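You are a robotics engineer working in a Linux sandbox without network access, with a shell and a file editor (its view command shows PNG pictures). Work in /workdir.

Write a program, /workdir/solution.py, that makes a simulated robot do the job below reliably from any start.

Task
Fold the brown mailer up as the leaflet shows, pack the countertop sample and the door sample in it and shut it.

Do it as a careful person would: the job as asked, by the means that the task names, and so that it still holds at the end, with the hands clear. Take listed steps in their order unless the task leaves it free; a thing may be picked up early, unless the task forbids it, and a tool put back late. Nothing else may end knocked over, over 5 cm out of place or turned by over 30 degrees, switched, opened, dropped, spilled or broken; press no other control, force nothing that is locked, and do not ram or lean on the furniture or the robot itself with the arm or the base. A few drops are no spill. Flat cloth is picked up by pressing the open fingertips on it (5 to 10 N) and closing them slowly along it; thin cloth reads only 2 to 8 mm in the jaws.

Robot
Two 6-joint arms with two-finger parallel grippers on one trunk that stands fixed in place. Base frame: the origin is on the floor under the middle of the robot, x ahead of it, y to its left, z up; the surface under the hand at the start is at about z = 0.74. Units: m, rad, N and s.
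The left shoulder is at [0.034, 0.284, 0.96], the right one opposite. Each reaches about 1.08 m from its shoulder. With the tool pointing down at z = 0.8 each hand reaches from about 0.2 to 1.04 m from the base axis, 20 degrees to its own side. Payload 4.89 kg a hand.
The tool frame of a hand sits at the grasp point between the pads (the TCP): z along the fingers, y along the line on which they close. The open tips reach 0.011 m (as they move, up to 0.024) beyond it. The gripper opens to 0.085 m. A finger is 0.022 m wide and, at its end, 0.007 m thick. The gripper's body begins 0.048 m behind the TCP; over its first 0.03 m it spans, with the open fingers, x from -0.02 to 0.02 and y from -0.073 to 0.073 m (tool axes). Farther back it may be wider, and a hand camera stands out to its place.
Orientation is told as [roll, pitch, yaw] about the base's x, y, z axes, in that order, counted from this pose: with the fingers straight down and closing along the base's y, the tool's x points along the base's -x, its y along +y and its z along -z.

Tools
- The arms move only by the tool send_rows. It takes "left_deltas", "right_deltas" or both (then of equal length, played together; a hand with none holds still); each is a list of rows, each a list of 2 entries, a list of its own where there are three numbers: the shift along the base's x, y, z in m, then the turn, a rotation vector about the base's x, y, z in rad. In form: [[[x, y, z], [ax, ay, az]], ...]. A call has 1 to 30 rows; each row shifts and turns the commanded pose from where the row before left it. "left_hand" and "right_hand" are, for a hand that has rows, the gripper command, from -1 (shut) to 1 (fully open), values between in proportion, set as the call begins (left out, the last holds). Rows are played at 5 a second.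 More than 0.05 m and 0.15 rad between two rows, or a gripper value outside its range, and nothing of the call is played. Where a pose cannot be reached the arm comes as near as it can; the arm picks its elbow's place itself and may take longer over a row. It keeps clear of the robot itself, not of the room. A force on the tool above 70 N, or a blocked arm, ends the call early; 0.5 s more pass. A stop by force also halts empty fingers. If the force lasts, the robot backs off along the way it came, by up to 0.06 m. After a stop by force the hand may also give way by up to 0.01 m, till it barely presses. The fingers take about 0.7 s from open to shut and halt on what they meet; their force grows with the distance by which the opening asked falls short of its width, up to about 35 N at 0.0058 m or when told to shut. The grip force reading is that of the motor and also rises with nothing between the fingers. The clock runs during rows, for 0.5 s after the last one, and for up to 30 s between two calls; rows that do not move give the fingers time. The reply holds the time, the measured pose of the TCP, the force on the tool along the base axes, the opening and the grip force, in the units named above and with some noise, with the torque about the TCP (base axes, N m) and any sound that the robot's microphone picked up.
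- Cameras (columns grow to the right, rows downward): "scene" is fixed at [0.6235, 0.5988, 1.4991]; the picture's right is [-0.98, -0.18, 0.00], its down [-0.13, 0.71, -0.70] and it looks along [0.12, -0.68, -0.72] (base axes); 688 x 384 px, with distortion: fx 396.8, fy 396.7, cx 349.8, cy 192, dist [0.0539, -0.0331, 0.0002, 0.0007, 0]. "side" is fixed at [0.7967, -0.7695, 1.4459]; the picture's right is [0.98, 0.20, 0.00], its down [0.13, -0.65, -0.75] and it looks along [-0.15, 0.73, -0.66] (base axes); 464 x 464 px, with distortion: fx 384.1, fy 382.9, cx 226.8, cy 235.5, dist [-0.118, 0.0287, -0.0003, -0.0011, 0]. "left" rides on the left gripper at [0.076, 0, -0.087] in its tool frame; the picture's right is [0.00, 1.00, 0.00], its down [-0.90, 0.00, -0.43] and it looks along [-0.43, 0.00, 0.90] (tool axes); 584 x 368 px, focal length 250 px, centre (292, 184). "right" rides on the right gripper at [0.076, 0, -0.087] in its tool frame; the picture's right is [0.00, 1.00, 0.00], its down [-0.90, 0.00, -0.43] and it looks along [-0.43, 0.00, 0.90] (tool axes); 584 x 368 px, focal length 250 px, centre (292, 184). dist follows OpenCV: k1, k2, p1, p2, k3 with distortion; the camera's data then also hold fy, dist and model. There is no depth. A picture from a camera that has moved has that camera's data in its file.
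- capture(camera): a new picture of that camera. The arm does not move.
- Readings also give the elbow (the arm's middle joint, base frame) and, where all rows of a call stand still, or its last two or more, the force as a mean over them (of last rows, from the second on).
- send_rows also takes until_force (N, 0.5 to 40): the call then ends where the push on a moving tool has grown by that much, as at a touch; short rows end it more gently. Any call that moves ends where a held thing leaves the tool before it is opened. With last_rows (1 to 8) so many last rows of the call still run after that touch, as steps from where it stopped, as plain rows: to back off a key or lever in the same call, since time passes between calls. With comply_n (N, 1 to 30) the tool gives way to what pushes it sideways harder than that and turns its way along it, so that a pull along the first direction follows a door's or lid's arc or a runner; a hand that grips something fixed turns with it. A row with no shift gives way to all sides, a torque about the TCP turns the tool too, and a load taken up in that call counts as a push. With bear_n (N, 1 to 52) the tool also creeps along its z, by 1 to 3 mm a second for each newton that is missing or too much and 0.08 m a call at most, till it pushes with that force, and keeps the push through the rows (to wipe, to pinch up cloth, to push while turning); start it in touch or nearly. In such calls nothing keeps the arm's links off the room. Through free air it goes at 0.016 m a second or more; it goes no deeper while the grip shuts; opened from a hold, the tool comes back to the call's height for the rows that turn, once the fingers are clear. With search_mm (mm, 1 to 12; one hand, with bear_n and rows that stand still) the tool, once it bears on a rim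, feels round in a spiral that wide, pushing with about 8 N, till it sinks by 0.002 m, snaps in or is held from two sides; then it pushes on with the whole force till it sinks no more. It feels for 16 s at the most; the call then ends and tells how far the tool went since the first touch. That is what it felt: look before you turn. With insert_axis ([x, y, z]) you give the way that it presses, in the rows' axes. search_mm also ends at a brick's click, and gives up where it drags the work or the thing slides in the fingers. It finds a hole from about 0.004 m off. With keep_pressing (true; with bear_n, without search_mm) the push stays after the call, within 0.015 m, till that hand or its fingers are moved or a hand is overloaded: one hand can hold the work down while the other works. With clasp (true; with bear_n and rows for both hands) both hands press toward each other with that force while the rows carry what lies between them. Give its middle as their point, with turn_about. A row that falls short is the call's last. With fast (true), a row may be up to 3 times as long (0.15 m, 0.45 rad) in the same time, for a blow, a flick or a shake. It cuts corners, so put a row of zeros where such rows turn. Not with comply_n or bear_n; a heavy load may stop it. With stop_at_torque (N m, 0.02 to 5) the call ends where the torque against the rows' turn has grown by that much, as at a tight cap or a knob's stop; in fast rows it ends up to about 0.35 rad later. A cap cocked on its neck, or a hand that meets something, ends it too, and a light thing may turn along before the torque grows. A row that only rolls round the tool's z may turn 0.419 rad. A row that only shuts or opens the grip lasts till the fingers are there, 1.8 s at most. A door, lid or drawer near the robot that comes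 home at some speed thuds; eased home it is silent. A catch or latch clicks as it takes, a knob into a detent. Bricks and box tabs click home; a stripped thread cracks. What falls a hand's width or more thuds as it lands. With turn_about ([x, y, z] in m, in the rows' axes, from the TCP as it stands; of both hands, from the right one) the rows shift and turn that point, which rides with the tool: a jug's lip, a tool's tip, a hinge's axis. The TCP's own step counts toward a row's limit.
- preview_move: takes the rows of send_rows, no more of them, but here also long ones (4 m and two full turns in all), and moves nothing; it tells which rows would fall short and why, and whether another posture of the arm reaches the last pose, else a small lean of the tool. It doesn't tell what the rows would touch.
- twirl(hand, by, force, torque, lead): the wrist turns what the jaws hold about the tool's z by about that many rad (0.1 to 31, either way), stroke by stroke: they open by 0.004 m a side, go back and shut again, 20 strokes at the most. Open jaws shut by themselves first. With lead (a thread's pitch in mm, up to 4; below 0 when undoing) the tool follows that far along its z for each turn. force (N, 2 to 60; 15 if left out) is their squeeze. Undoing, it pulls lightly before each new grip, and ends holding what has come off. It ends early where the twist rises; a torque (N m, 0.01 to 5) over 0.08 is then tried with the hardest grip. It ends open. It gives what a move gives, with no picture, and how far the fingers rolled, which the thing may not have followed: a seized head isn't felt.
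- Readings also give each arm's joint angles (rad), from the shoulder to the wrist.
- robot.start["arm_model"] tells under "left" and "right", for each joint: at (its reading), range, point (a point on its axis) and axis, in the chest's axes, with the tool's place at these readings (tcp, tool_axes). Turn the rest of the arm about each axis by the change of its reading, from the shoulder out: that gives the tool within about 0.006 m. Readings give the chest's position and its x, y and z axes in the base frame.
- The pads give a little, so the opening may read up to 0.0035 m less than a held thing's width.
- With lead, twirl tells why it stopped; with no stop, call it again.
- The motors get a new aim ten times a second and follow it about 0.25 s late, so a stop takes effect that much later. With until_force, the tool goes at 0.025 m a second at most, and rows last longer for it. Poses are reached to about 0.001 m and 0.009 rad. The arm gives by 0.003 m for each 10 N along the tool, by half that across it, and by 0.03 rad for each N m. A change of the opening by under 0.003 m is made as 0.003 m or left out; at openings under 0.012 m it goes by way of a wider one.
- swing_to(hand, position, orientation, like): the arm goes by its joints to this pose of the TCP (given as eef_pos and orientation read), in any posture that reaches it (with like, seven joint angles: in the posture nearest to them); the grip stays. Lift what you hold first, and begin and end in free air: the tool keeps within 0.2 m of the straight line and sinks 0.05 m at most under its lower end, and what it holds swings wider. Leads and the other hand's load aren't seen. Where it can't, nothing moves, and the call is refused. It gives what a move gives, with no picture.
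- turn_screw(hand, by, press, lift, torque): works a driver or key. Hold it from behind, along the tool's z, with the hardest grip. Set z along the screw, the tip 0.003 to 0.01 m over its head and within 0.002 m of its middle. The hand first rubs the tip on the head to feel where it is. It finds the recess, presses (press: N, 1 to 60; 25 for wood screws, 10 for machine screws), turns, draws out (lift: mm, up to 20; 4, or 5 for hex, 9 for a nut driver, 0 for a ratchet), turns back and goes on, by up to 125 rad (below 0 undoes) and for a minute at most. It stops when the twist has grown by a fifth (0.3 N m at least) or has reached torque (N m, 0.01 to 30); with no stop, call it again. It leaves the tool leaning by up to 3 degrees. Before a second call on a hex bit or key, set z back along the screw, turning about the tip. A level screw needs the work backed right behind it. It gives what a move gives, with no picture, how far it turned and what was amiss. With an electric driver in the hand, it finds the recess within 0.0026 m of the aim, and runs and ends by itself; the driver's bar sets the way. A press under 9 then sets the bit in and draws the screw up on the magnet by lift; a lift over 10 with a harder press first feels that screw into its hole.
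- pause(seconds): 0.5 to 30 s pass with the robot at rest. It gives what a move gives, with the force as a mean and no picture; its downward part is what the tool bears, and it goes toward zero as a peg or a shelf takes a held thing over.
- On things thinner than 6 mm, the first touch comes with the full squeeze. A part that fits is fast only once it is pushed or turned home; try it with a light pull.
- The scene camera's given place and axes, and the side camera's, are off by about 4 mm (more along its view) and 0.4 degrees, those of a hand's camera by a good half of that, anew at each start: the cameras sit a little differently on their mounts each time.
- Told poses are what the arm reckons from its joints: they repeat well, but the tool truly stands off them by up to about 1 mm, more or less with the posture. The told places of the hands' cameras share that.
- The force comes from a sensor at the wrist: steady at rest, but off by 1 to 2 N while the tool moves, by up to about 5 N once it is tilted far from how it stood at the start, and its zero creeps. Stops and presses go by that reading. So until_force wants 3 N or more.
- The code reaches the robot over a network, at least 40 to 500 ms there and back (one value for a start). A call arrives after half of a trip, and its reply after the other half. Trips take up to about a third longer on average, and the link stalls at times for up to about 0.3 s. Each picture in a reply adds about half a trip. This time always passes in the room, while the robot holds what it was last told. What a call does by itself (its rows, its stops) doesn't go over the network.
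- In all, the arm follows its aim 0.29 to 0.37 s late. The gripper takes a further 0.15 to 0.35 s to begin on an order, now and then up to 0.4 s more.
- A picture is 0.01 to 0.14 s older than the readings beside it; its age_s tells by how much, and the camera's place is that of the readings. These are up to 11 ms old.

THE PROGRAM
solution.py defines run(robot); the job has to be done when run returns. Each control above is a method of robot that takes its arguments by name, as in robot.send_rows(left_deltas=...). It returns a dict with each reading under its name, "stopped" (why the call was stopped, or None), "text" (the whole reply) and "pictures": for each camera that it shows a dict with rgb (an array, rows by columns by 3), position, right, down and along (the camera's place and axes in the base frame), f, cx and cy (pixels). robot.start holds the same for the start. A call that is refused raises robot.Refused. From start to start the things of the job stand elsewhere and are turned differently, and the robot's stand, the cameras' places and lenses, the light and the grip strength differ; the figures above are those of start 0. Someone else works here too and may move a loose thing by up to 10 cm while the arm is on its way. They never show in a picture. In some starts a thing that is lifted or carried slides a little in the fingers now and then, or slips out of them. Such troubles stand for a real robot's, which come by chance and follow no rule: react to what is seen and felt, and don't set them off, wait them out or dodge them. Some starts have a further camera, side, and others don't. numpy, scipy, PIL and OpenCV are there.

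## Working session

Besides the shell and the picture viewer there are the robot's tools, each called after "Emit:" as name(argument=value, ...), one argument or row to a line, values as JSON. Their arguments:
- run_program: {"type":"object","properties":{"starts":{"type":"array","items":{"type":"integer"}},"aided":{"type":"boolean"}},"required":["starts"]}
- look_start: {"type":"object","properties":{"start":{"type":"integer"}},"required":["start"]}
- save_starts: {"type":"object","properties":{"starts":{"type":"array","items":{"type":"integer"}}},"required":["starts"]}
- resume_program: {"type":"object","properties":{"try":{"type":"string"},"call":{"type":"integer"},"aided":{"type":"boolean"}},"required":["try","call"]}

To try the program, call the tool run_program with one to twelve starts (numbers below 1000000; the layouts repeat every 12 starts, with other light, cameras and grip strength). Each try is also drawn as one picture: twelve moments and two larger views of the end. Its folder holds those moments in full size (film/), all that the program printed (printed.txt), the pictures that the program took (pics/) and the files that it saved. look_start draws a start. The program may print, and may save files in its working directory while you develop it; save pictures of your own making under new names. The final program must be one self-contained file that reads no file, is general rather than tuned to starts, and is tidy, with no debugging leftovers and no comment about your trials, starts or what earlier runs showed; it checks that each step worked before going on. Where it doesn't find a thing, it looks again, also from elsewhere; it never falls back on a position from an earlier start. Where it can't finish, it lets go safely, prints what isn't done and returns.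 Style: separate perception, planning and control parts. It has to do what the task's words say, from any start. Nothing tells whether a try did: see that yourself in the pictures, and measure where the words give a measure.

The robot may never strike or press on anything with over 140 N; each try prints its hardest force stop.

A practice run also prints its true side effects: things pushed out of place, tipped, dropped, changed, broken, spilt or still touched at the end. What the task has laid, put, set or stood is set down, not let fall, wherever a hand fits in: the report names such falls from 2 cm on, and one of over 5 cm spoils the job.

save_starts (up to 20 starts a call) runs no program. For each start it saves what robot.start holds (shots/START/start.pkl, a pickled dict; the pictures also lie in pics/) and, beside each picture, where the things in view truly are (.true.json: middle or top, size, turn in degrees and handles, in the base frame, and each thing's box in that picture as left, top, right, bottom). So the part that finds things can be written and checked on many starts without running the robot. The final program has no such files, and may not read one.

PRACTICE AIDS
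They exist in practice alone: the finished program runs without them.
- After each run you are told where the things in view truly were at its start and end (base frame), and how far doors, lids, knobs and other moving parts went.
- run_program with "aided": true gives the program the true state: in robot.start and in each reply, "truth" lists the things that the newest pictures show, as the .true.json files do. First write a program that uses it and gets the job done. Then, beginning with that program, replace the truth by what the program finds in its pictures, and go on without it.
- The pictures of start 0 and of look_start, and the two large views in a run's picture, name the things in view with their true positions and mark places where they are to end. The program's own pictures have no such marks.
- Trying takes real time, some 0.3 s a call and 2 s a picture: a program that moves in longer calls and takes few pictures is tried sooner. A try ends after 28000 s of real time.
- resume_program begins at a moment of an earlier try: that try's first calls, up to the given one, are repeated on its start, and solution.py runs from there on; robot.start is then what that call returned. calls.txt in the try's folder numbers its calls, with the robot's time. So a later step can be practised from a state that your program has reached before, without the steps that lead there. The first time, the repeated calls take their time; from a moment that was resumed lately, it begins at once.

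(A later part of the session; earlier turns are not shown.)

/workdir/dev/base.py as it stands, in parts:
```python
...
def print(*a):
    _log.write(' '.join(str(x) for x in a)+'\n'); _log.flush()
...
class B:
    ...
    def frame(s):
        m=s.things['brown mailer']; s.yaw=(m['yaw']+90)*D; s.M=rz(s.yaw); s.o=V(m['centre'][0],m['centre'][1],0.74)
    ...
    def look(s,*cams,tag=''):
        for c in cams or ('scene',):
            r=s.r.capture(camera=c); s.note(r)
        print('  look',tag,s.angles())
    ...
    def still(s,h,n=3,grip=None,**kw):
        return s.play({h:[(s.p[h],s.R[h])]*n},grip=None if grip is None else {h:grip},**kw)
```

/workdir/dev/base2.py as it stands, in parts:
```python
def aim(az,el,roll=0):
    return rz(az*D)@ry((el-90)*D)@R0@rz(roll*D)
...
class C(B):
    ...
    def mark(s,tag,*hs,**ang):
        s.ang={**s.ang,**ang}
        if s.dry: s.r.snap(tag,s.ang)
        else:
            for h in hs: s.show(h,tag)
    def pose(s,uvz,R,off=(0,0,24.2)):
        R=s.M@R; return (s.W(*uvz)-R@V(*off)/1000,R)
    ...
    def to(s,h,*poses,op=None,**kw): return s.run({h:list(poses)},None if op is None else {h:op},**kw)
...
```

```bash
cd /workdir; cat dev/steps.py; cat dev/e10.py dev/e11.py
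```

```text
def drag_to(b,x,y,h='right'):
    for k in range(5):
        b.look('scene'); b.frame(); d=V(x,y,0.74)-b.o
        if np.linalg.norm(d)<0.004 or b.dry: break
        m=d*V(1.3,2,0); m*=min(1,0.08/np.linalg.norm(m)); u=-b.M.T@(m-d)*500*0
        b.to(h,b.tips(0,0,20,R0,85),b.tips(0,0,4,R0,85),op=85); b.hold(h,15)
        b.to(h,(b.p[h]+m,b.R[h]),step=0.01,bear_n=15); b.release(h)
def edge_u(b,v): return (EDGE-b.o[0])*1000/np.cos(b.yaw)+v*np.tan(b.yaw)
EDGE=0.516
def wall_at(b,fb,a,r,v,R):
    d=V(fb*np.cos(a*D),0,np.sin(a*D)); n=V(fb*np.sin(a*D),0,-np.cos(a*D))
    return b.push(V(fb*61.5,v,1.4)+r*d,n,R)
def back1(b):
    b.frame(); RH=aim(0,55); RW=aim(-88,20,-90)
    b.run({'right':[b.tips(-108,-10,60,RH,85)],'left':[b.tips(265,130,110,RW,0)]},{'right':85,'left':0})
    b.run({'right':[b.tips(-108,-10,8,RH,85)],'left':[b.tips(270,110,36,RW,0)]})
    lever=edge_u(b,-10)+117
    b.to('right',b.tips(-108,-10,2.8-lever*np.tan(19*D),RH,85),step=0.004); b.mark('seesaw','right')
    b.to('left',b.tips(265,52,36,RW,0),step=0.02); b.mark('under','left')
    b.to('right',b.tips(-108,-10,15,RH,85),step=0.005); b.mark('let go','right')
    b.to('right',b.tips(-5,-10,30,RH,85),step=0.03); b.to('right',b.tips(-5,-10,4,RH,85),step=0.008); b.hold('right'); b.mark('hold','right')
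    b.to('left',*[wall_at(b,1,a,208,52,RW) for a in np.linspace(20,125,18)]); b.mark('back1','left',Bw=120)
    b.to('left',*[wall_at(b,1,a,208,52,RW) for a in np.linspace(125,45,10)]); b.rel('left',(0,130,40)); b.mark('back done','left',Bw=56)
    b.release('right'); b.rel('right',(0,0,30))
def front1(b):
    b.frame(); RW=aim(-25,55)
    b.run({'left':[b.tips(100,260,220,aim(-90,60,-90),0),b.tips(-100,160,160,aim(-25,70),0),b.tips(-160,70,40,RW,0)],'right':[b.tips(15,-35,30,R0,85)]*3})
    b.to('right',b.tips(15,-35,4,R0,85),step=0.01); b.hold('right'); b.mark('hold2','right')
    b.to('left',b.tips(-150,55,-28,RW,0),b.tips(-128,50,-28,RW,0),step=0.02); b.mark('below','left')
    b.to('left',*[wall_at(b,-1,a,48,50,RW) for a in np.linspace(0,95,6)]); b.mark("front1",'left',Fw=105)
    b.to('left',*[wall_at(b,-1,a,48,50,RW) for a in np.linspace(90,30,3)]); b.rel("left",(-20,10,50)); b.mark('front done','left',Fw=50)
    b.release('right'); b.rel('right',(0,0,70))
def crease(b,fb,Rf,a0,v,N=33):
    nm='Bw' if fb>0 else 'Fw'
    b.to('left',*[wall_at(b,fb,a,50,v,Rf(a)) for a in np.linspace(a0,130,11)]); b.mark(nm+' 130','left',**{nm:130})
    p,R=wall_at(b,fb,130,54,v,Rf(130))
    b.to('left',(p,R),(p+b.M@V(-fb*0.012,0,-0.045),R),step=0.003,until_force=N); b.sync(['left']); b.mark(nm+' creased','left',**{nm:155})
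    b.to('left',(p,R),step=0.01); b.sync(['left'])
    b.to('left',*[wall_at(b,fb,a,50,v,Rf(a)) for a in np.linspace(130,70,7)]); b.mark(nm+' back','left',**{nm:88})
def walls2(b):
    b.frame(); RH=rx(12*D)@rz(90*D)@R0
    b.to('right',b.tips(10,-195,90,RH,70),op=70); b.to('right',b.tips(10,-195,4,RH,70),step=0.025); b.hold('right'); b.mark('hold3','right')
    Rb=lambda a:aim(-135,np.interp(a,[70,130],[24,65]),-90)
    p,R=wall_at(b,1,45,50,55,Rb(45))
    b.to('left',b.tips(-60,220,130,aim(-70,60,-70),0),b.tips(100,215,90,aim(-110,45,-90),0),(p+b.M@V(0.02,0.12,0.015),R),(p,R)); b.mark('behind','left')
    crease(b,1,Rb,45,55)
    b.rel('left',(15,130,20))
    Rf=lambda a:aim(-25,np.interp(a,[60,130],[45,60]))
    p,R=wall_at(b,-1,35,54,30,Rf(35))
    b.to('left',b.tips(100,215,110,aim(-110,55,-90),0),b.tips(-80,200,120,aim(-50,60,-40),0),(p+b.M@V(-0.03,0.02,0.04),R),(p+b.M@V(-0.015,0,0),R),(p,R)); b.mark('before','left')
    crease(b,-1,Rf,35,30)
    b.rel('left',(-20,20,60)); b.release('right'); b.rel('right',(0,0,110))
def hands(sg): return ('left','right') if sg>0 else ('right','left')
def inside_hold(b,sg):
    """holder stands on the base, away from side sg, its knuckles stopping both walls"""
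    w,h=hands(sg); b.frame(); RH=aim(sg*90,75,0)
    RH=rx(sg*15*D)@rz(sg*90*D)@R0
    b.to(h,b.tips(-12,-sg*70,130,RH,50),op=50); b.to(h,b.tips(-1,-sg*55,60,RH,50),b.tips(-1,-sg*40,4,RH,50),step=0.02); b.hold(h); b.mark('inside',h)
def ear(b,sg,fb,top=160,al=83):
    """fb=+1 back, -1 front"""
    w,h=hands(sg); nm='%s%se'%('L' if sg>0 else 'R','B' if fb>0 else 'F')
    up=V(fb*np.cos(al*D),0,np.sin(al*D)); m=V(-fb*np.sin(al*D),0,np.cos(al*D)); o=V(0,sg,0)
    def at(a,s=40,hh=24):
        d=np.cos(a*D)*o+np.sin(a*D)*m; n=np.sin(a*D)*o-np.cos(a*D)*m
        az=-sg*(90+fb*np.interp(a,[0,60,130],[15,0,-15]))
        return b.push(V(fb*61.5,sg*94,1.4)+hh*up+s*d,n,aim(az,45,-sg*90))
    p,R=at(-25,42)
    b.to(w,(p+b.M@V(0,sg*0.05,0.03),R),(p,R),op=0); b.mark(nm+' start',w)
    for a0,a1 in((-25,45),(45,100),(100,top)):
        b.to(w,*[at(a) for a in np.linspace(a0,a1,7)]); b.mark(nm+' %d'%a1,w,**{nm:a1,'Bw' if fb>0 else 'Fw':al})
    b.to(w,*[at(a) for a in np.linspace(top,65,6)]); b.rel(w,(0,sg*45,25)); b.mark(nm+' done',w,**{nm:85})
def lift_side(b,sg):
    w,h=hands(sg); S='L' if sg>0 else 'R'; R=aim(-sg*40,35,-sg*90)
    def at(a,r=50): return b.push(V(-52,sg*(98+r*np.cos(a*D)),1.4+r*np.sin(a*D)),V(0,sg*np.sin(a*D),-np.cos(a*D)),R)
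    p,_=at(-25,55)
    b.to(w,(p+b.M@V(-0.045,sg*0.02,0.09),R),(p+b.M@V(-0.045,sg*0.02,0),R)); b.to(w,(p,R),step=0.02); b.mark('under side',w)
    for a0,a1 in((-25,30),(30,60),(60,90)):
        b.to(w,*[at(a) for a in np.linspace(a0,a1,6)]); b.mark('side %d'%a1,w,**{S+'ow':a1})
    b.to(w,*[at(a) for a in np.linspace(90,25,6)]); b.rel(w,(-35,sg*15,0)); b.mark('side up',w,**{S+'ow':44})
def roll_side(b,sg):
    w,h=hands(sg); S='L' if sg>0 else 'R'; op=46
    def Rw(el): return aim(-sg*90,el,-sg*90)
    def upper(P,el,op=op,th=3.5):
        """the upper finger's tip at P"""
        R=Rw(el); y=R[:,1]*(1 if R[1,1]*sg<0 else -1)
        return b.pose(V(*P)-y*(op/2+th),R,(0,0,tipz(op/1000)))
    def lift(a): return upper((-6,sg*(98+112*np.cos(a*D)+4*np.sin(a*D)),1.4+112*np.sin(a*D)-4*np.cos(a*D)),np.interp(a,[36,90],[35,15]))
    p,R=lift(36)
    b.to(w,(p+b.M@V(-0.095,0,0.01),R),op=op); b.to(w,(p,R)); b.mark('roll start',w)
    b.to(w,*[lift(a) for a in np.linspace(36,90,7)]); b.mark('roll 0',w,**{S+'ow':90})
    def fold(v,z): return upper((-6,sg*v,z),max(15,np.arcsin(min(1,(101.5-v)/49.5))/D))
    for g,pts in((45,[(93,111),(85,108),(77,102),(70,96)]),(90,[(63,88),(58,80),(55,68)]),(130,[(54,58),(53,48),(53,36)])):
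        b.to(w,*[fold(*p) for p in pts],ast=0.09); b.mark('roll %d'%g,w,**{S+'wt':min(g,90),S+'iw':max(g-90,0)})
    b.to(w,b.pose((-6,sg*79,26),Rw(90),(0,0,22)),step=0.01); b.mark('down',w,**{S+'wt':72,S+'iw':72})
    b.to(w,b.pose((-6,sg*87,22),Rw(90),(0,0,22)),op=26,step=0.004); b.mark('half',w)
    b.to(w,b.pose((-6,sg*94,20),Rw(90),(0,0,24)),op=0,step=0.002); b.still(w,3); b.mark('squeeze',w,**{S+'wt':90,S+'iw':90})
    if not b.dry: print(b.last['text'])
    b.still(w,4,grip=gcmd(35)); b.rel(w,(0,0,90)); b.mark('rolled',w)
def cage(b,x,y,yaw):
    b.look('scene'); b.frame(); o0=b.o.copy(); y0=b.yaw; S={'left':1,'right':-1}
    def at(h,u,v,z): return b.pose((u,S[h]*v,z),rz(-S[h]*90*D)@R0)
    b.run({h:[at(h,137,160,120),at(h,137,141,12)] for h in H},{h:0 for h in H}); b.mark('cage over')
    zt={}
    for h in H:
        b.to(h,at(h,137,141,-4),step=0.002,until_force=4); b.sync([h]); b.mark('touch',h); zt[h]=b.L(b.p[h])[2]-24.2
        if b.dry: zt[h]=0
        b.to(h,at(h,137,141,zt[h]+1.2)); b.mark('up',h)
    b.run({h:[at(h,133.5,130,zt[h]+1.2)] for h in H},step=0.004); b.mark('caged','left','right')
    P={h:[] for h in H}; c0=b.W(65,0,0); c1=V(x,y,0.74)+rz(yaw*D)@V(0.065,0,0)
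    for t in np.linspace(0,1,12)[1:]:
        b.yaw=y0+(yaw*D-y0)*t; b.M=rz(b.yaw); b.o=c0+(c1-c0)*t-b.M@V(0.065,0,0)
        for h in H: P[h].append(at(h,133.5,130,zt[h]+1.2))
    b.run(P,step=0.015); b.mark('moved','left','right')
    b.run({h:[at(h,136,138,4),at(h,136,150,120)] for h in H}); b.look('scene')
def walls2(b):
    b.frame(); RH=rx(12*D)@rz(90*D)@R0
    b.to('right',b.tips(20,-195,90,RH,70),op=70); b.to('right',b.tips(20,-195,4,RH,70),step=0.025); b.hold('right'); b.mark('hold3','right')
    Rb=lambda a:aim(-135,np.interp(a,[70,130],[24,65]),-90)
    p,R=wall_at(b,1,45,50,55,Rb(45))
    b.to('left',b.tips(-60,220,130,aim(-70,60,-70),0),b.tips(100,215,90,aim(-110,45,-90),0),(p+b.M@V(0.02,0.12,0.015),R),(p,R)); b.mark('behind','left')
    crease(b,1,Rb,45,55,153)
    b.rel('left',(15,130,20)); b.frame()
    Rf=lambda a:aim(-25,np.interp(a,[60,130],[45,60]))
    p,R=wall_at(b,-1,35,54,30,Rf(35))
    b.to('left',b.tips(100,215,110,aim(-110,55,-90),0),b.tips(-80,200,120,aim(-50,60,-40),0),(p+b.M@V(-0.03,0.02,0.04),R),(p+b.M@V(-0.015,0,0),R),(p,R)); b.mark('before','left')
    crease(b,-1,Rf,35,30,155)
    b.rel('left',(-20,20,60)); b.release('right'); b.rel('right',(0,0,110))
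def crease(b,fb,Rf,a0,v,top):
    nm='Bw' if fb>0 else 'Fw'
    b.to('left',*[wall_at(b,fb,a,54,v,Rf(a)) for a in np.linspace(a0,138,6)]); b.mark(nm+' 130','left',**{nm:130})
    n=b.M@V(-fb*np.sin(30*D),0,-np.cos(30*D))
    for N in (30,34):
        b.still('left',8,bear_n=N,insert_axis=n.tolist()); b.sync(['left']); b.mark(nm+' creased %d'%N,'left',**{nm:155})
    b.to('left',wall_at(b,fb,125,52,v,Rf(130)),step=0.015); b.sync(['left'])
    b.to('left',*[wall_at(b,fb,a,50,v,Rf(a)) for a in np.linspace(120,70,4)]); b.mark(nm+' back','left',**{nm:88})
def inside_hold(b,sg):
    w,h=hands(sg); b.frame()
    RH=ry(-5*D)@rx(sg*15*D)@rz(sg*90*D)@R0
    b.to(h,b.tips(-14,-sg*70,130,RH,0),op=0); b.to(h,b.tips(-7,-sg*55,60,RH,0),b.tips(-2,-sg*40,4,RH,0),step=0.02); b.hold(h); b.mark('inside',h)
def ear(b,sg,fb,top=175,al=84):
    w,h=hands(sg); nm='%s%se'%('L' if sg>0 else 'R','B' if fb>0 else 'F')
    up=V(fb*np.cos(al*D),0,np.sin(al*D)); m=V(-fb*np.sin(al*D),0,np.cos(al*D)); o=V(0,sg,0)
    def at(a,s=40,hh=24):
        d=np.cos(a*D)*o+np.sin(a*D)*m; n=np.sin(a*D)*o-np.cos(a*D)*m
        az=-sg*(90+fb*np.interp(a,[0,60,130],[15,0,-15]))
        return b.push(V(fb*61.5,sg*94,1.4)+hh*up+s*d,n,aim(az,45,-sg*90))
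    p,R=at(-45,42)
    b.to(w,(p+b.M@V(0,sg*0.03,0.06),R),(p,R),op=0); b.mark(nm+' start',w)
    for a0,a1 in((-45,45),(45,100),(100,150),(150,top)):
        b.to(w,*[at(a) for a in np.linspace(a0,a1,6)]); b.mark(nm+' %d'%a1,w,**{nm:a1,'Bw' if fb>0 else 'Fw':al})
    b.to(w,*[at(a) for a in np.linspace(top,75,6)]); b.rel(w,(0,sg*45,25)); b.mark(nm+' done',w,**{nm:85})
def nudge(b,sg,fb,a=90):
    w,h=hands(sg); R=aim(-sg*(90+fb*20),45,-sg*90); nm='Bw' if fb>0 else 'Fw'
    p,_=wall_at(b,fb,58,48,sg*80,R)
    b.to(w,(p+b.M@V(0,sg*0.085,0.02),R),(p,R),wall_at(b,fb,75,48,sg*80,R)); b.to(w,wall_at(b,fb,a,48,sg*80,R),step=0.006); b.mark('nudge '+nm,w,**{nm:88})
    b.to(w,wall_at(b,fb,70,48,sg*80,R),(p+b.M@V(0,sg*0.085,0.02),R)); b.mark('nudged',w)
def lift_side(b,sg):
    w,h=hands(sg); S='L' if sg>0 else 'R'; R=aim(-sg*75,22,-sg*90)
    def at(a,r=117,u=-52): return b.push(V(u,sg*(98+r*np.cos(a*D)),1.4+r*np.sin(a*D)),V(0,sg*np.sin(a*D),-np.cos(a*D)),R)
    p,_=at(-10)
    b.to(w,(p+b.M@V(-0.035,0,0.09),R),(p+b.M@V(-0.035,0,0),R)); b.to(w,(p,R),step=0.02); b.mark('under side',w)
    for a0,a1 in((0,30),(30,60),(60,88)):
        b.to(w,*[at(a,u=np.interp(a,[10,60],[-52,-44])) for a in np.linspace(a0,a1,4)]); b.mark('side %d'%a1,w,**{S+'ow':a1})
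    b.to(w,*[at(a,u=-44) for a in np.linspace(80,30,4)]); b.mark('side up',w,**{S+'ow':44})
def nudge_back(b,a=92):
    R=aim(-125,30,-90); f=lambda a:wall_at(b,1,a,130,105,R); p,_=f(58)
    b.to('left',(p+b.M@V(-0.06,0.085,0.0),R),(p+b.M@V(0,0.07,0),R),(p,R)); b.mark('behind','left')
    b.to('left',f(70),f(82)); b.to('left',f(a),step=0.008); b.mark('nudge Bw','left',Bw=88)
    p,_=f(80); b.to('left',(p,R),(p+b.M@V(0,0.075,0),R)); b.mark('nudged','left')
def nudge_front(b,a=89):
    R=aim(-60,45,-90); f=lambda a:wall_at(b,-1,a,54,45,R); p,_=f(58)
    b.to('left',b.tips(-20,200,110,aim(-85,45,-90),0),(p+b.M@V(-0.02,0.06,0.04),R),(p,R)); b.mark('before','left')
    b.to('left',f(78)); b.to('left',f(a),step=0.004); b.mark('nudge Fw','left',Fw=88)
    p,_=f(70); b.to('left',(p,R),(p+b.M@V(-0.01,0.12,0.03),R)); b.mark('nudged','left')
def side_home(b,sg,op=0): return b.tips(-15,sg*190,110,aim(-sg*90,50,-sg*90),op)
def inside_hold(b,sg):
    w,h=hands(sg); b.frame(); RH=ry(-10*D)@R0
    b.run({w:[side_home(b,sg)],h:[b.tips(-20,-sg*120,130,RH,34)]},{w:0,h:34})
    b.to(h,b.tips(-12,-sg*33,100,RH,34),b.tips(0,-sg*33,40,RH,34)); b.to(h,b.tips(5,-sg*33,4,RH,34),step=0.015); b.hold(h); b.mark('inside',h)
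def leave(b,sg):
    w,h=hands(sg); b.release(h); b.rel(h,(-15,0,75)); b.rel(h,(0,-sg*110,20)); b.mark('left',h)
def side(b,sg):
    w,h=hands(sg); S='L' if sg>0 else 'R'; op=46
    def upper(P,R):
        y=R[:,1]*(1 if R[1,1]*sg<0 else -1)
        return b.pose(V(*P)-y*(op/2+3.5),R,(0,0,tipz(op/1000)))
    def lift(a):
        R=aim(-sg*np.interp(a,[35,80],[72,90]),np.interp(a,[60,90],[22,15]),-sg*90); r=np.interp(a,[0,90],[117,112])
        return upper((np.interp(a,[35,85],[edge_u(b,sg*225)-22,-6]),sg*(98+r*np.cos(a*D)+4*np.sin(a*D)),1.4+r*np.sin(a*D)-4*np.cos(a*D)),R)
    p,R=lift(-10)
    b.to(w,(p+b.M@V(-0.035,0,0.12),R),op=op); b.to(w,(p+b.M@V(-0.035,0,0),R)); b.to(w,(p,R),step=0.02); b.mark('under side',w)
    b.to(w,*[lift(a) for a in np.linspace(0,88,9)]); b.mark('roll 0',w,**{S+'ow':90})
    def Rw(el): return aim(-sg*90,el,-sg*90)
    def fold(v,z): return upper((-6,sg*v,z),Rw(max(15,np.arcsin(min(1,(102-v)/49.5))/D)))
    for g,pts in((45,[(93,111),(85,108),(77,102),(70,96)]),(70,[(65,88),(62,78)])):
        b.to(w,*[fold(*p) for p in pts],ast=0.09); b.mark('roll %d'%g,w,**{S+'wt':min(g,90),S+'iw':max(g-90,0)})
    leave(b,sg)
    for g,pts in((90,[(59,68)]),(105,[(57,60)]),(120,[(55,50)]),(130,[(53,36)])):
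        b.to(w,*[fold(*p) for p in pts],ast=0.09,step=0.008); b.mark('roll %d'%g,w,**{S+'wt':min(g,90),S+'iw':max(g-90,0)})
    b.to(w,b.pose((-6,sg*79,26),Rw(90),(0,0,22)),step=0.01); b.mark('down',w,**{S+'wt':72,S+'iw':72})
    b.to(w,b.pose((-6,sg*87,22),Rw(90),(0,0,22)),op=26,step=0.004); b.mark('half',w)
    b.to(w,b.pose((-6,sg*94,20),Rw(90),(0,0,24)),op=0,step=0.002)
    if not b.dry: print(b.last['text'])
    b.still(w,3); b.mark('squeeze',w,**{S+'wt':90,S+'iw':90})
    b.to(w,(b.p[w],b.R[w]),(b.p[w],b.R[w]),(b.p[w],b.R[w]),op=35); b.rel(w,(0,0,90)); b.mark('rolled',w)
EDGE=0.566
def run(robot):
    b=C(robot); b.look('scene'); b.frame(); b.ang=dict(Bw=82,Fw=84,LBe=-14,RBe=-14,LFe=-14,RFe=-14); b.mark('0')
    inside_hold(b,-1); ear(b,-1,1); ear(b,-1,-1); leave(b,-1); b.look('scene')
    inside_hold(b,1); ear(b,1,1,al=76); ear(b,1,-1,al=76); nudge_back(b); nudge_front(b); side(b,1); b.look('scene','side')
    if b.dry: inside_hold(b,-1); side(b,-1)
EDGE=0.566
def run(robot):
    b=C(robot); b.look('scene'); b.frame()
    b.go('left',b.p['left']+V(0,0.2,0.05))
    drag_to(b,EDGE+0.033,0.11)
    b.run({'left':[b.tips(150,220,170,R0,0)],'right':[b.tips(-60,-60,120,aim(0,80),85)]})
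    back1(b); front1(b); walls2(b); b.look('scene')
```

```bash
cd /workdir; cat lg mk; tail -30 runs/026_start5/calls.txt | cut -c1-220; tail -25 runs/026_start5/log.txt | cut -c1-260; cat dev/kin.py dev/dry.py
```

```text
#!/bin/bash
d=$(ls -d /workdir/runs/* | tail -${1:-1} | head -1); echo $d $(tail -1 $d/calls.txt); grep -v -E "^(left_|right_|chest|   lateral)" $d/log.txt | sed -E 's/ T=\[[^]]*\]//; s/ [A-Za-z]+=-?[01]( |$)/\1/g; s/ [A-Za-z]+=-?[01]( |$)/\1/g; s/ +/ /g' | cut -c1-230
#!/bin/bash
cd /workdir; cat dev/base.py dev/base2.py dev/steps.py dev/$1.py > solution.py
128 261.2 s send_rows
129 263.5 s send_rows
130 265.1 s send_rows
131 266.7 s send_rows
132 271.0 s send_rows
133 273.1 s send_rows
134 274.8 s send_rows
135 276.7 s send_rows
136 278.7 s send_rows
137 280.3 s send_rows
138 281.8 s send_rows
139 284.6 s send_rows
140 286.9 s send_rows
141 288.7 s send_rows
142 290.4 s send_rows
143 291.8 s send_rows
144 293.2 s send_rows
145 295.7 s send_rows
146 297.1 s send_rows
147 298.3 s send_rows
148 299.7 s send_rows
149 301.1 s send_rows
150 302.5 s send_rows
151 304.1 s send_rows
152 305.9 s send_rows
153 307.5 s send_rows
154 309.5 s send_rows
155 311.1 s send_rows
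156 311.4 s capture
157 311.9 s capture
down t=302.5 l tcp=[-5.6 77.9 48.9] F=[-0.  -1.5  2.1] T=[0.13 0.04 0.01] op=0.0468 Bw=86 Fw=86 LBe=90 LFe=90 Liw=41 Llidwg=1 Low=90 Lwt=97 RBe=87 RFe=88 | [0.593, 0.107, 0.741] -90.0 t0
half t=304.1 l tcp=[-5.4 86.  44.9] F=[ 0.1 -1.8  2.2] T=[0.06 0.01 0.02] op=0.0259 Bw=86 Fw=86 LBe=90 LFe=90 Liw=61 Llidwg=1 Low=90 Lwt=98 RBe=87 RFe=88 | [0.594, 0.108, 0.741] -89.0 t0
time: 305.9
left_eef_pos: [0.5854, 0.2017, 0.7856]
left_orientation: [-0.018, -0.002, 0.017]
left_wrist_force: [-0.9, -1.1, 3.0]
left_ft_torque: [-0.25, -0.08, -0.03]
left_opening: 0.02
left_finger_force: 25.4
left_joint angles: [0.148, 0.503, 0.0, 1.96, 2.468, 1.553, 0.166]
left_elbow: [0.262, 0.383, 1.3319]
right_eef_pos: [0.5796, -0.0347, 0.8874]
right_orientation: [0.009, -0.183, 0.01]
right_wrist_force: [-0.3, 0.7, -0.4]
right_ft_torque: [-0.11, -0.03, -0.02]
right_opening: 0.0331
right_finger_force: 0.1
right_joint angles: [0.456, 0.445, 0.0, 1.768, 2.382, 1.641, 0.438]
right_elbow: [0.2211, -0.333, 1.344]
left joints allow a turn about the tool's z of: [3.142, -2.793]
chest position: [0.0, -0.0001, 0.9597]
chest axes: [[1.0, 0.0, 0.0001], [0.0, 1.0, 0.0], [-0.0001, 0.0, 1.0]]
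squeeze t=307.5 l tcp=[-5.  92.8 45.7] F=[ 0.2 -0.   2.1] T=[-0.23 -0.01  0.16] op=0.0196 Bw=86 Fw=86 LBe=89 LFe=89 Liw=85 Llidwg=1 Low=89 Lwt=83 RBe=86 RFe=88 | [0.595, 0.111, 0.742] -89.0 t0
rolled t=311.1 l tcp=[ -5.3  92.7 134.1] F=[ 0.1 -0.5 -0.1] T=[0.08 0.04 0.  ] op=0.0356 Bw=84 Fw=84 LBe=89 LFe=89 Liw=66 Low=88 Lwt=77 RBe=86 RFe=88 Riw=0 Row=2 Rwt=1 | [0.555, 0.123, 0.809] -93.0 t54
  look  Bw=84 Fw=84 LBe=89 LFe=89 Liw=66 Low=88 Lwt=77 RBe=86 RFe=88 Riw=0 Row=2 Rwt=1 | [0.555, 0.123, 0.809] -93.0 t54
"""Offline model: arm kinematics, clearances, drawings."""
import numpy as np, pickle, cv2
from scipy.spatial.transform import Rotation as Rot
from scipy.spatial import ConvexHull
ST=pickle.load(open('/workdir/shots/0/start.pkl','rb'))
CH=np.array([0,0,0.96]); J=[0,1,3,4,5,6]
def rod(a,t):
    K=np.array([[0,-a[2],a[1]],[a[2],0,-a[0]],[-a[1],a[0],0]]); return np.eye(3)+np.sin(t)*K+(1-np.cos(t))*K@K
class Arm:
    def __init__(s,h):
        m=ST['arm_model'][h]; s.q0=np.array(m['at'])[J]; s.rng=np.array(m['range'])[J]
        s.pt=np.array(m['point'])[J]+CH; s.ax=np.array(m['axis'])[J]; s.ax/=np.linalg.norm(s.ax,axis=1)[:,None]
        s.tcp=np.array(m['tcp'])+CH; s.R=Rot.from_matrix(np.array(m['tool_axes']).T).as_matrix()
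    def fk(s,q):
        R=np.eye(3); t=np.zeros(3); P=[];A=[]
        for i in range(6):
            P.append(R@s.pt[i]+t); A.append(R@s.ax[i])
            r=rod(s.ax[i],q[i]-s.q0[i]); t=t+R@(s.pt[i]-r@s.pt[i]); R=R@r
        return R@s.tcp+t,R@s.R,np.array(P),np.array(A)
    def jac(s,q):
        p,R,P,A=s.fk(q); return np.vstack([np.cross(A,p-P).T,A.T])
    def ik(s,p,R,q):
        q=q.copy()
        for it in range(30):
            p1,R1,P,A=s.fk(q); e=np.r_[p-p1,Rot.from_matrix(R@R1.T).as_rotvec()]
            if np.linalg.norm(e)<1e-4: break
            Jm=np.vstack([np.cross(A,p1-P).T,A.T]); dq=np.linalg.solve(Jm.T@Jm+1e-4*np.eye(6),Jm.T@e)
            q=np.clip(q+dq*min(1,0.4/np.abs(dq).max()),s.rng[:,0],s.rng[:,1])
        return q,np.linalg.norm(e)
    def capsules(s,q):
        p,R,P,A=s.fk(q); x=p-0.242*R[:,2]
        n=P[4]-P[3]; n/=np.linalg.norm(n); m=x-P[4]; m/=np.linalg.norm(m)
        el=P[2]+n*0.135
        return [(P[1],el,0.058,'upper'),(el,P[2]-0.0*n,0.06,'elbow'),(P[2],P[3],0.045,'fore'),(P[3]-0.02*n,P[4],0.042,'w1'),(P[4]-0.02*m,x,0.042,'w2'),(x-0.02*R[:,2],p-0.13*R[:,2],0.04,'w3')]
ARM={h:Arm(h) for h in('left','right')}
def box(x0,x1,y0,y1,z0,z1): return np.array([[x,y,z] for x in(x0,x1) for y in(y0,y1) for z in(z0,z1)],float)
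def prism(yz,hx): return np.array([[x,y,z] for x in(-hx,hx) for y,z in yz],float)
def link(a,b,r,hx):
    return prism([(c[0]+r*np.cos(t),c[1]+r*np.sin(t)) for c in(a,b) for t in np.arange(8)*np.pi/4],hx)
def tipz(op):
    y=op*500-5.5; return 11+np.sqrt(57.5**2-y*y)-44
def gripper(op):
    """convex parts in tool frame, mm"""
    y=op*500; tz=tipz(op); j=np.array([y+7.7,tz-44.5]); c=j+[18,-6.5]
    a=np.array([30.6,-83.5])-[0,5]; d=np.linalg.norm(c-a); l1,l2=31.7,47.7+4
    an=np.arctan2(*(c-a)[::-1])-np.arccos(np.clip((l1*l1+d*d-l2*l2)/(2*l1*d),-1,1)); e=a+l1*np.array([np.cos(an),np.sin(an)])
    half=[box(-11,11,y,y+7,tz-37.5,tz),prism([(y+6,tz-6),(y+11,tz-6),(y+13,tz-12),(y+13,tz-38),(y+6,tz-38)],8),link(j,c,6,13.5),link(j,(13.2,-80),6,19.5),link(c,e,6,12),link(a,e,6,6)]
    parts=half+[p*[1,-1,1] for p in half]
    t=np.arange(12)*np.pi/6; ring=lambda r,z:np.c_[r*np.cos(t),r*np.sin(t),np.full(12,z)]
    parts+=[np.vstack([ring(38,-160),ring(38,-100),box(-17,17,-40,40,-85,-80),box(-15,15,-20,20,-52,-50)]),box(-55,-30,-17,17,-122,-85),box(63,100,-16,16,-117,-85),box(36,70,-5,5,-127,-103)]
    return parts
def surf(v,st=8):
    h=ConvexHull(v); o=[]
    for f in h.simplices:
        for i in range(3):
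            a,b=v[f[i]],v[f[(i+1)%3]]; n=int(np.linalg.norm(a-b)/st)+2; o.append(np.linspace(a,b,n))
    return np.unique(np.round(np.vstack(o),0),axis=0)
_gp={}
def gpoints(op):
    k=round(op*200)
    if k not in _gp: _gp[k]=np.vstack([surf(v) for v in gripper(k/200)])/1000
    return _gp[k]
from scipy.spatial import cKDTree
def spheres(h,q):
    o=[];n=[]
    for a,b,r,nm in ARM[h].capsules(q):
        k=int(np.linalg.norm(a-b)/0.015)+2; o.append(np.c_[np.linspace(a,b,k),np.full(k,r)]); n+=[nm]*k
    return np.vstack(o),n
def clearance(q,op):
    S={};G={}
    for h in ARM:
        S[h]=spheres(h,q[h]); p,R,_,_=ARM[h].fk(q[h]); G[h]=gpoints(op[h])@R.T+p
    a,b=S['left'][0],S['right'][0]
    d=np.linalg.norm(a[:,None,:3]-b[None,:,:3],axis=2)-a[:,3:]-b[:,3]; i,j=np.unravel_index(d.argmin(),d.shape)
    best=[(d.min(),S['left'][1][i]+'-'+S['right'][1][j])]
    T={h:cKDTree(G[h]) for h in G}
    best.append((T['left'].query(G['right'][::2])[0].min(),'grip-grip'))
    for h,o in(('left','right'),('right','left')):
        d=T[h].query(S[o][0][:,:3])[0]-S[o][0][:,3]; best.append((d.min(),h[0]+'grip-'+S[o][1][d.argmin()]))
    own=[]
    for h in ARM:
        k=[i for i,n in enumerate(S[h][1]) if n in('upper','fore','elbow')]; s=S[h][0][k]
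        own.append(((T[h].query(s[:,:3])[0]-s[:,3]).min(),h[0]+'own'))
    return min(best),min(own),S,G
# mailer panels: name, parent, hinge point, axis, outline (flat coords)
def mirror(o): return [(u,-v) for u,v in o]
def rect(u0,u1,v0,v1): return [(u0,v0),(u1,v0),(u1,v1),(u0,v1)]
PAN=[('base',None,None,None,rect(-61.5,61.5,-98,98)),('Fw','base',(-61.5,0),(0,1),rect(-126,-61.5,-94,94)),('Bw','base',(61.5,0),(0,-1),rect(61.5,127,-94,94)),
 ('lid','Bw',(127,0),(0,-1),rect(127,245,-86.5,86.5)),('tuckflap','lid',(245,0),(0,-1),[(245,-83),(285,-83),(298,-77),(303.5,-63),(303.5,63),(298,77),(285,83),(245,83)])]
for S_,sg in(('L',1),('R',-1)):
    f=(lambda o:o) if sg>0 else mirror; ear=[(63.5,94),(125,94),(123,125),(109.5,151),(67,151),(63.5,147)]
    PAN+=[(S_+'Be','Bw',(0,94*sg),(sg,0),f(ear)),(S_+'Fe','Fw',(0,94*sg),(sg,0),f([(-u,v) for u,v in ear])),
     (S_+'lidwg','lid',(0,86.5*sg),(sg,0),f([(129,86.5),(238,86.5),(219,141.5),(179,141.5),(160,131),(146,120),(137,110),(131,100)])),
     (S_+'ow','base',(0,98*sg),(sg,0),f(rect(-62.5,62.5,98,162.5))),(S_+'wt',S_+'ow',(0,162.5*sg),(sg,0),f(rect(-58.5,58.5,162.5,170))),(S_+'iw',S_+'wt',(0,170*sg),(sg,0),f([(-58.5,170),(58.5,170),(56.5,233),(-56.5,233)]))]
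def mailer(ang):
    T={};o={}
    for n,par,hp,ax,out in PAN:
        if par is None: R,t=np.eye(3),np.zeros(3)
        else:
            r=rod(np.array([*ax,0.]),np.radians(ang.get(n,0))); c=np.array([*hp,1.4]); R0,t0=T[par]; R,t=R0@r,t0+R0@(c-r@c)
        T[n]=(R,t); o[n]=np.array([[u,v,z] for z in(0,2.8) for u,v in out])@R.T+t
    return o
def draw(parts,az,el,c,scale=1.3,size=(420,420)):
    """parts: [(verts mm, colour)], orthographic z-buffer"""
    az,el=np.radians([az,el]); f=np.array([np.cos(el)*np.cos(az),np.cos(el)*np.sin(az),-np.sin(el)]); r=np.array([np.sin(az),-np.cos(az),0]); dn=np.cross(f,r)
    M=np.array([r,dn,f]); im=np.full((size[1],size[0],3),255,np.uint8); zb=np.full(im.shape[:2],1e9); yy,xx=np.mgrid[:size[1],:size[0]]; idm=np.zeros(im.shape[:2],int)
    for k,(v,col) in enumerate(parts):
        q=(v-c)@M.T*scale+[size[0]/2,size[1]/2,0]; h=ConvexHull(q)
        for t,e in zip(h.simplices,h.equations):
            if e[2]>-1e-3: continue
            m=np.zeros(im.shape[:2],np.uint8); cv2.fillConvexPoly(m,np.round(q[t,:2]*16).astype(np.int32),1,shift=4); m=m>0
            if not m.any(): continue
            z=np.clip(-(e[0]*xx[m]+e[1]*yy[m]+e[3])/e[2],q[t,2].min(),q[t,2].max()); w=z<zb[m]; iy,ix=yy[m][w],xx[m][w]
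            zb[iy,ix]=z[w]; im[iy,ix]=np.array(col)*(0.55+0.45*abs(e[:3]@[0.3,0.5,0.81])); idm[iy,ix]=k+1
    ed=(idm!=np.roll(idm,1,0))|(idm!=np.roll(idm,1,1)); im[ed]=im[ed]*0.5
    return im
def caps(a,b,r):
    d=np.random.RandomState(0).randn(40,3); d/=np.linalg.norm(d,axis=1)[:,None]; return np.vstack([a+r*d,b+r*d])
def scene(q,op,ang,o,M,edge):
    L=lambda P:(P-o)@M*1000
    parts=[(L(box(edge,edge+0.5,o[1]-0.4,o[1]+0.4,0.70,0.7399)),(150,140,140))]+[(v,(230,180,110)) for v in mailer(ang).values()]
    for h,col in(('left',(90,140,230)),('right',(230,100,100))):
        p,R,_,_=ARM[h].fk(q[h]); parts+=[(L(v/1000@R.T+p),col) for v in gripper(op[h])]
        parts+=[(L(caps(a,b,r)),col) for a,b,r,n in ARM[h].capsules(q[h])[2:]]
    return parts
def views(parts,c=(0,0,60),scale=0.9,vs=((0,0),(90,0),(0,90),(215,30))):
    return np.hstack([draw(parts,a,e,np.array(c),scale,(380,380)) for a,e in vs])
"""Dry run: python3 dev/dry.py script.py x y yaw edge [tags]  -> clearances, v/dry.png"""
import sys,os; sys.path.insert(0,'/workdir/dev')
import numpy as np, cv2, kin
from scipy.spatial.transform import Rotation as Rot
R0=np.diag([-1.,1,-1])
class Dry:
    class Refused(Exception): pass
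    dry=True
    def __init__(s,x,y,yaw,edge):
        s.q={h:kin.ARM[h].q0.copy() for h in kin.ARM}; s.op={h:0.085 for h in s.q}; s.t=0; s.pics=[]; s.worst=(9,''); s.own=(9,''); s.tab=9; s.body=9; s.err=0; s.dq=0
        s.o=np.array([x,y,0.74]); s.yaw=yaw; s.edge=edge; s.cmd={h:kin.ARM[h].fk(s.q[h])[:2] for h in s.q}; s.start=s.reply(); s.want=None; s.hist=[]; s.ang={}
    def reply(s):
        r={'time':s.t,'stopped':None,'text':'','truth':[{'name':'brown mailer','centre':list(s.o),'yaw':s.yaw-90,'tilt':0}]}
        for h in s.q:
            p,R=s.cmd[h]; r[h+'_eef_pos']=p.copy(); r[h+'_orientation']=Rot.from_matrix(R@R0).as_euler('xyz'); r[h+'_opening']=s.op[h]
            r[h+'_wrist_force']=r[h+'_ft_torque']=np.zeros(3); r[h+'_finger_force']=0; r[h+'_joint angles']=np.insert(s.q[h],2,0)
        return r
    def capture(s,camera): return {'truth':s.reply()['truth']}
    def pause(s,seconds): return s.reply()
    def send_rows(s,**a):
        n=max(len(a.get(h+'_deltas',[])) for h in s.q)
        for h in s.q:
            if h+'_hand' in a: s.op[h]=(a[h+'_hand']+1)*0.0425
        for i in range(n):
            for h in s.q:
                if h+'_deltas' in a:
                    d,w=a[h+'_deltas'][i]; assert np.linalg.norm(d)<=0.0501 and np.linalg.norm(w)<=0.42
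                    p,R=s.cmd[h]; s.cmd[h]=(p+d,Rot.from_rotvec(w).as_matrix()@R)
                    q,e=kin.ARM[h].ik(*s.cmd[h],s.q[h]); s.dq=max(s.dq,np.abs(q-s.q[h]).max()); s.q[h]=q; s.err=max(s.err,e)
            if True:
                c,o,S,G=kin.clearance(s.q,s.op); s.hist.append({h:np.vstack([np.c_[G[h],np.zeros(len(G[h]))],S[h][0]]) for h in G if h+'_deltas' in a}); s.worst=min(s.worst,c); s.own=min(s.own,o)
                for h in s.q:
                    g=G[h][(kin.gpoints(s.op[h])[:,2]<-0.015)&(G[h][:,0]>s.edge)]; k=S[h][0][S[h][0][:,0]+S[h][0][:,3]>s.edge]
                    t=S[h][0][[n in('fore','w1','w2','w3') for n in S[h][1]]]; s.body=min(s.body,(np.hypot(np.maximum(t[:,0]-0.115,0),np.maximum(np.abs(t[:,1])-0.15,0))-t[:,3]).min(),(np.hypot(np.maximum(t[:,0]-0.12,0),np.maximum(t[:,2]-0.824,0))-0.102).min())
                    s.tab=min([s.tab]+list(g[:,2]-0.74)+list(k[:,2]-k[:,3]-0.74))
        s.t+=n*0.2+0.7; return s.reply()
    def snap(s,tag,ang):
        M=Rot.from_euler('z',s.yaw,degrees=True).as_matrix(); near={}
        A,B=kin.mailer(s.ang),kin.mailer(ang); s.ang=dict(ang)
        for n in A:
            if np.abs(A[n]-B[n]).max()>1e-6 or n=='base': continue
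            E=kin.ConvexHull(A[n]).equations
            for G in s.hist:
                for h,P in G.items():
                    d=((((P[:,:3]-s.o)@M*1000)@E[:,:3].T+E[:,3]).max(1)-P[:,3]*1000).min(); k=h[0]+':'+n
                    if d<6: near[k]=min(near.get(k,99),d)
        s.hist=[]
        sys.stdout.write('%-14s arms %4.0f %-11s own %4.0f body %4.0f table %4.0f ik %.3f dq %.2f q5 %.1f %.1f q6 %.1f %.1f  %s\n'%(tag,s.worst[0]*1e3,s.worst[1],s.own[0]*1e3,s.body*1e3,min(s.tab*1e3,999),s.err,s.dq,s.q['left'][4],s.q['right'][4],s.q['left'][5],s.q['right'][5],' '.join('%s=%.0f'%kv for kv in near.items())))
        s.worst=(9,''); s.own=(9,''); s.tab=9; s.body=9; s.err=0; s.dq=0
        if tag in s.want:
            im=kin.views(kin.scene(s.q,s.op,ang,s.o,Rot.from_euler('z',s.yaw,degrees=True).as_matrix(),s.edge)); cv2.putText(im,tag,(5,18),0,0.6,(0,0,0),1); s.pics.append(im)
if __name__=='__main__':
    os.chdir('/tmp'); d=Dry(*map(float,sys.argv[2:6])); d.want=sys.argv[6:]; g={}
    exec(open('/workdir/'+sys.argv[1]).read(),g); g['run'](d)
    if d.pics: cv2.imwrite('/workdir/v/dry.png',np.vstack(d.pics)[:,:,::-1])
```

View /workdir/v/leaflet.png

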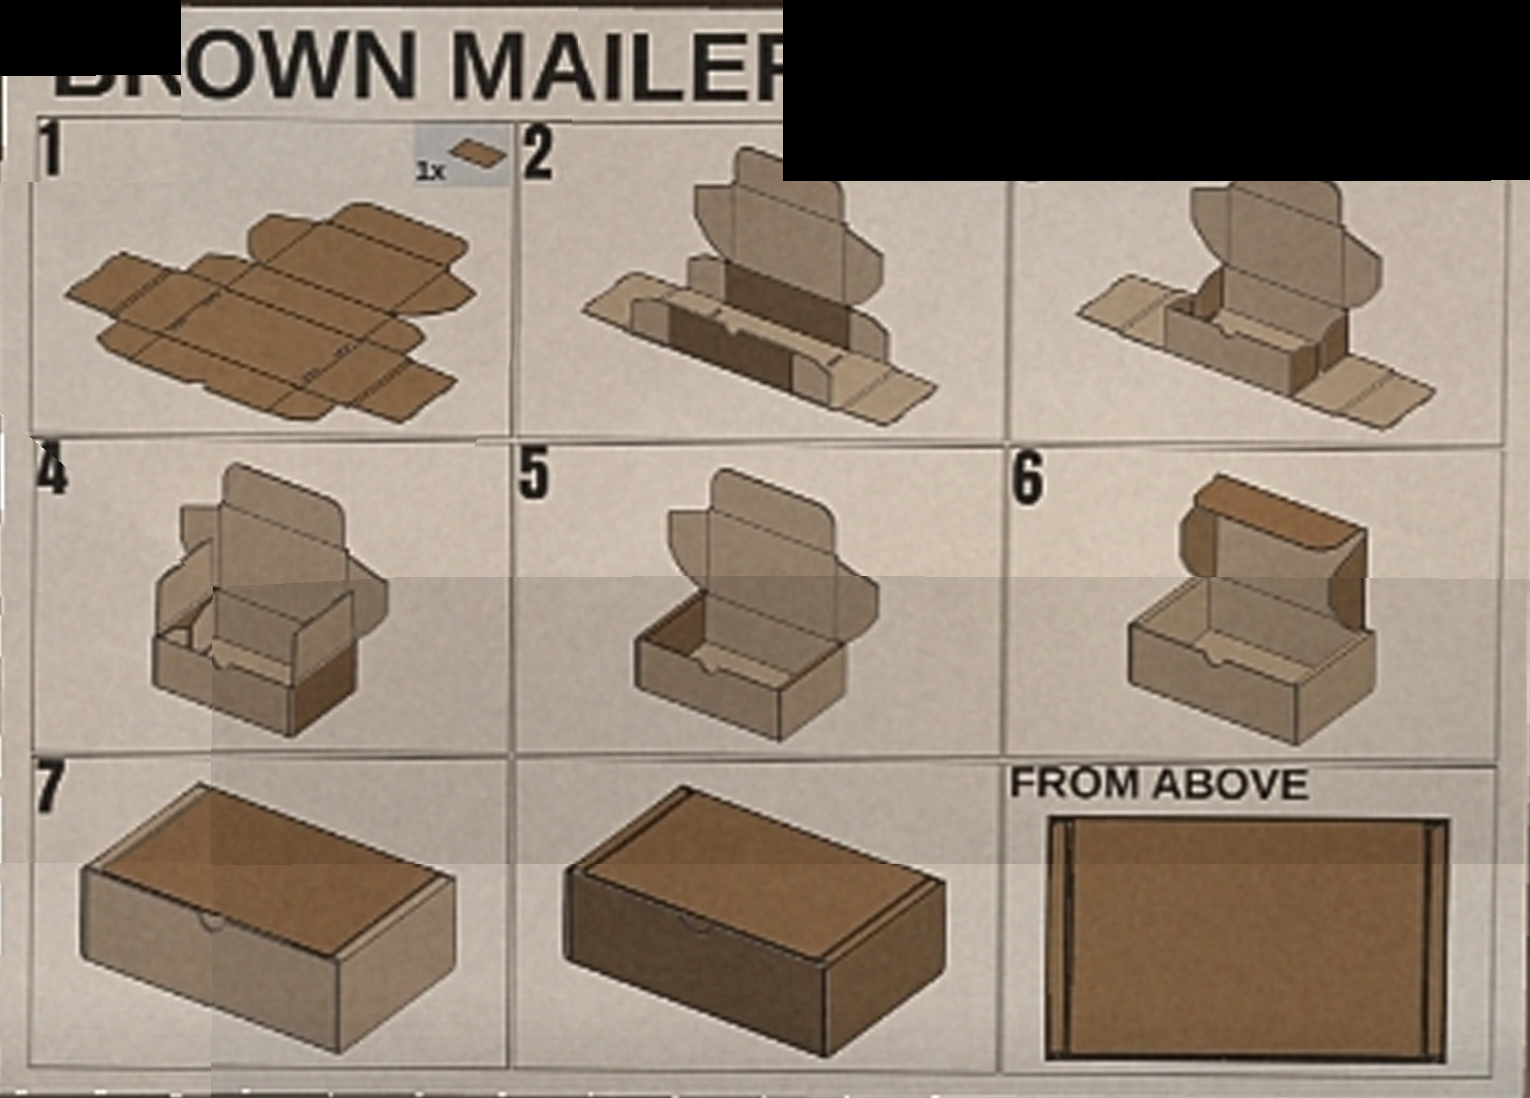

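```bash
cd /workdir; cat > dev/e13.py <<'E'
EDGE=0.566
def snd(b):
    print('   ',[l for l in b.last['text'].split('\n') if not l.split(':')[0].replace('left_','').replace('right_','') in ('eef_pos','orientation','wrist_force','ft_torque','opening','joint angles','elbow','chest position','chest axes','time') and 'allow a turn' not in l])
def run(robot):
    b=C(robot); b.look('scene'); b.frame(); sg=1; w='left'
    Rw=aim(-90,90,-90)
    b.to('right',b.pose((-10,-40,95),aim(90,50,90)))
    b.to(w,b.pose((-6,82,6),Rw,(0,0,23)),op=36,step=0.004); b.mark('deep',w); snd(b); b.look('right')
    b.to(w,b.pose((-6,88,6),Rw,(0,0,23)),op=24,step=0.002); b.mark('half',w); snd(b); b.look('right')
    b.to(w,b.pose((-6,94,6),Rw,(0,0,24)),op=0,step=0.002); b.mark('sq',w); snd(b)
    b.still(w,3); b.mark('sq2',w); snd(b); b.look('right')
E
./mk e13
```

```text
(no output)
```

Emit:
resume_program(
  try="026_start5",
  call=150,
  aided=true,
)

```text
start 5: the program ran to its end; ended at 315 s after 9 calls; force stops 0; side effects: sample box left side is still touched; sample box left inner is still touched; picture: runs/027_start5/film.png
truly, at the start (base frame, m): brown mailer middle [0.743, 0.166, 0.741], turned -92.0 degrees; countertop sample middle [0.886, -0.089, 0.749], turned 101.0 degrees; brown mailer inside top [0.747, 0.166, 0.743], turned -92.0 degrees; door sample middle [0.8, -0.234, 0.749], turned -53.0 degrees; brown mailer left front ear middle [0.656, 0.292, 0.741], turned to -0.0 degrees (shut 90.0, open 0.0); brown mailer front wall middle [0.65, 0.17, 0.741], turned to 0.0 degrees (shut 90.0, open 0.0); brown mailer left outer wall middle [0.748, 0.297, 0.741], turned to 0.0 degrees (shut 90.0, open 0.0); brown mailer left wall top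 middle [0.75, 0.333, 0.741], turned to 0.0 degrees (shut 90.0, open 0.0); filter bowl middle [0.74, -0.5, 0.846], turned -90.0 degrees; brown mailer left inner wall middle [0.751, 0.368, 0.741], turned to 0.0 degrees (shut 90.0, open 0.0); brown mailer right front ear middle [0.646, 0.047, 0.741], turned to -0.0 degrees (shut 90.0, open 0.0); brown mailer right inner wall middle [0.735, -0.036, 0.741], turned to 0.0 degrees (shut 90.0, open 0.0); white insert cup middle [0.645, 0.51, 0.773], turned -92.0 degrees; brown mailer left back ear middle [0.841, 0.285, 0.741], turned to 0.0 degrees (shut 90.0, open 0.0); brown mailer right outer wall middle [0.738, 0.035, 0.741], turned to 0.0 degrees (shut 90.0, open 0.0); brown mailer back wall middle [0.837, 0.162, 0.741], turned to -0.0 degrees (shut 90.0, open 0.0)
truly, at the end (base frame, m): brown mailer middle [0.594, 0.106, 0.742], turned -90.0 degrees; countertop sample middle [0.886, -0.089, 0.749], turned 101.0 degrees; brown mailer inside top [0.598, 0.106, 0.743], turned -90.0 degrees; door sample middle [0.8, -0.234, 0.749], turned -53.0 degrees; brown mailer left outer wall middle [0.594, 0.205, 0.774], turned to 89.9 degrees (shut 90.0, open 0.0); brown mailer left inner wall middle [0.594, 0.198, 0.777], turned to 109.2 degrees (shut 90.0, open 0.0); brown mailer left front ear middle [0.557, 0.201, 0.775], turned to 89.6 degrees (shut 90.0, open 0.0); brown mailer left wall top middle [0.594, 0.201, 0.808], turned to 70.9 degrees (shut 90.0, open 0.0); brown mailer left back ear middle [0.631, 0.201, 0.775], turned to 89.6 degrees (shut 90.0, open 0.0); brown mailer right front ear middle [0.558, 0.01, 0.775], turned to 87.9 degrees (shut 90.0, open 0.0); brown mailer right back ear middle [0.632, 0.01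, 0.776], turned to 86.3 degrees (shut 90.0, open 0.0); brown mailer lid middle [0.668, 0.107, 0.866], turned to 0.3 degrees (shut 90.0, open 0.0); brown mailer right lid wing middle [0.668, -0.005, 0.867], turned to 0.2 degrees (shut 90.0, open 0.0); brown mailer front wall middle [0.53, 0.106, 0.774], turned to 85.2 degrees (shut 90.0, open 0.0); brown mailer back wall middle [0.659, 0.106, 0.774], turned to 84.1 degrees (shut 90.0, open 0.0); brown mailer left lid wing middle [0.667, 0.218, 0.867], turned to 1.3 degrees (shut 90.0, open 0.0)
truly, parts that move: brown mailer left front ear turns from 90 (shut) to 0 (open) degrees: -0 at the start, -14.1 to 172 on the way, 89.6 at the end; brown mailer front wall turns from 90 (shut) to 0 (open) degrees: 0 at the start, 0 to 87.5 on the way, 85.2 at the end; brown mailer left outer wall turns from 90 (shut) to 0 (open) degrees: 0 at the start, 0 to 90.5 on the way, 89.9 at the end; brown mailer left wall top turns from 90 (shut) to 0 (open) degrees: 0 at the start, 0 to 98.7 on the way, 70.9 at the end; brown mailer left inner wall turns from 90 (shut) to 0 (open) degrees: 0 at the start, 0 to 109.3 on the way, 109.2 at the end; brown mailer right front ear turns from 90 (shut) to 0 (open) degrees: -0 at the start, -14.1 to 167.8 on the way, 87.9 at the end; brown mailer right inner wall turns from 90 (shut) to 0 (open) degrees: 0 at the start, 0 to 0.2 on the way, 0.1 at the end; brown mailer left back ear turns from 90 (shut) to 0 (open) degrees: 0 at the start, -14.3 to 166.6 on the way, 89.6 at the end
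```

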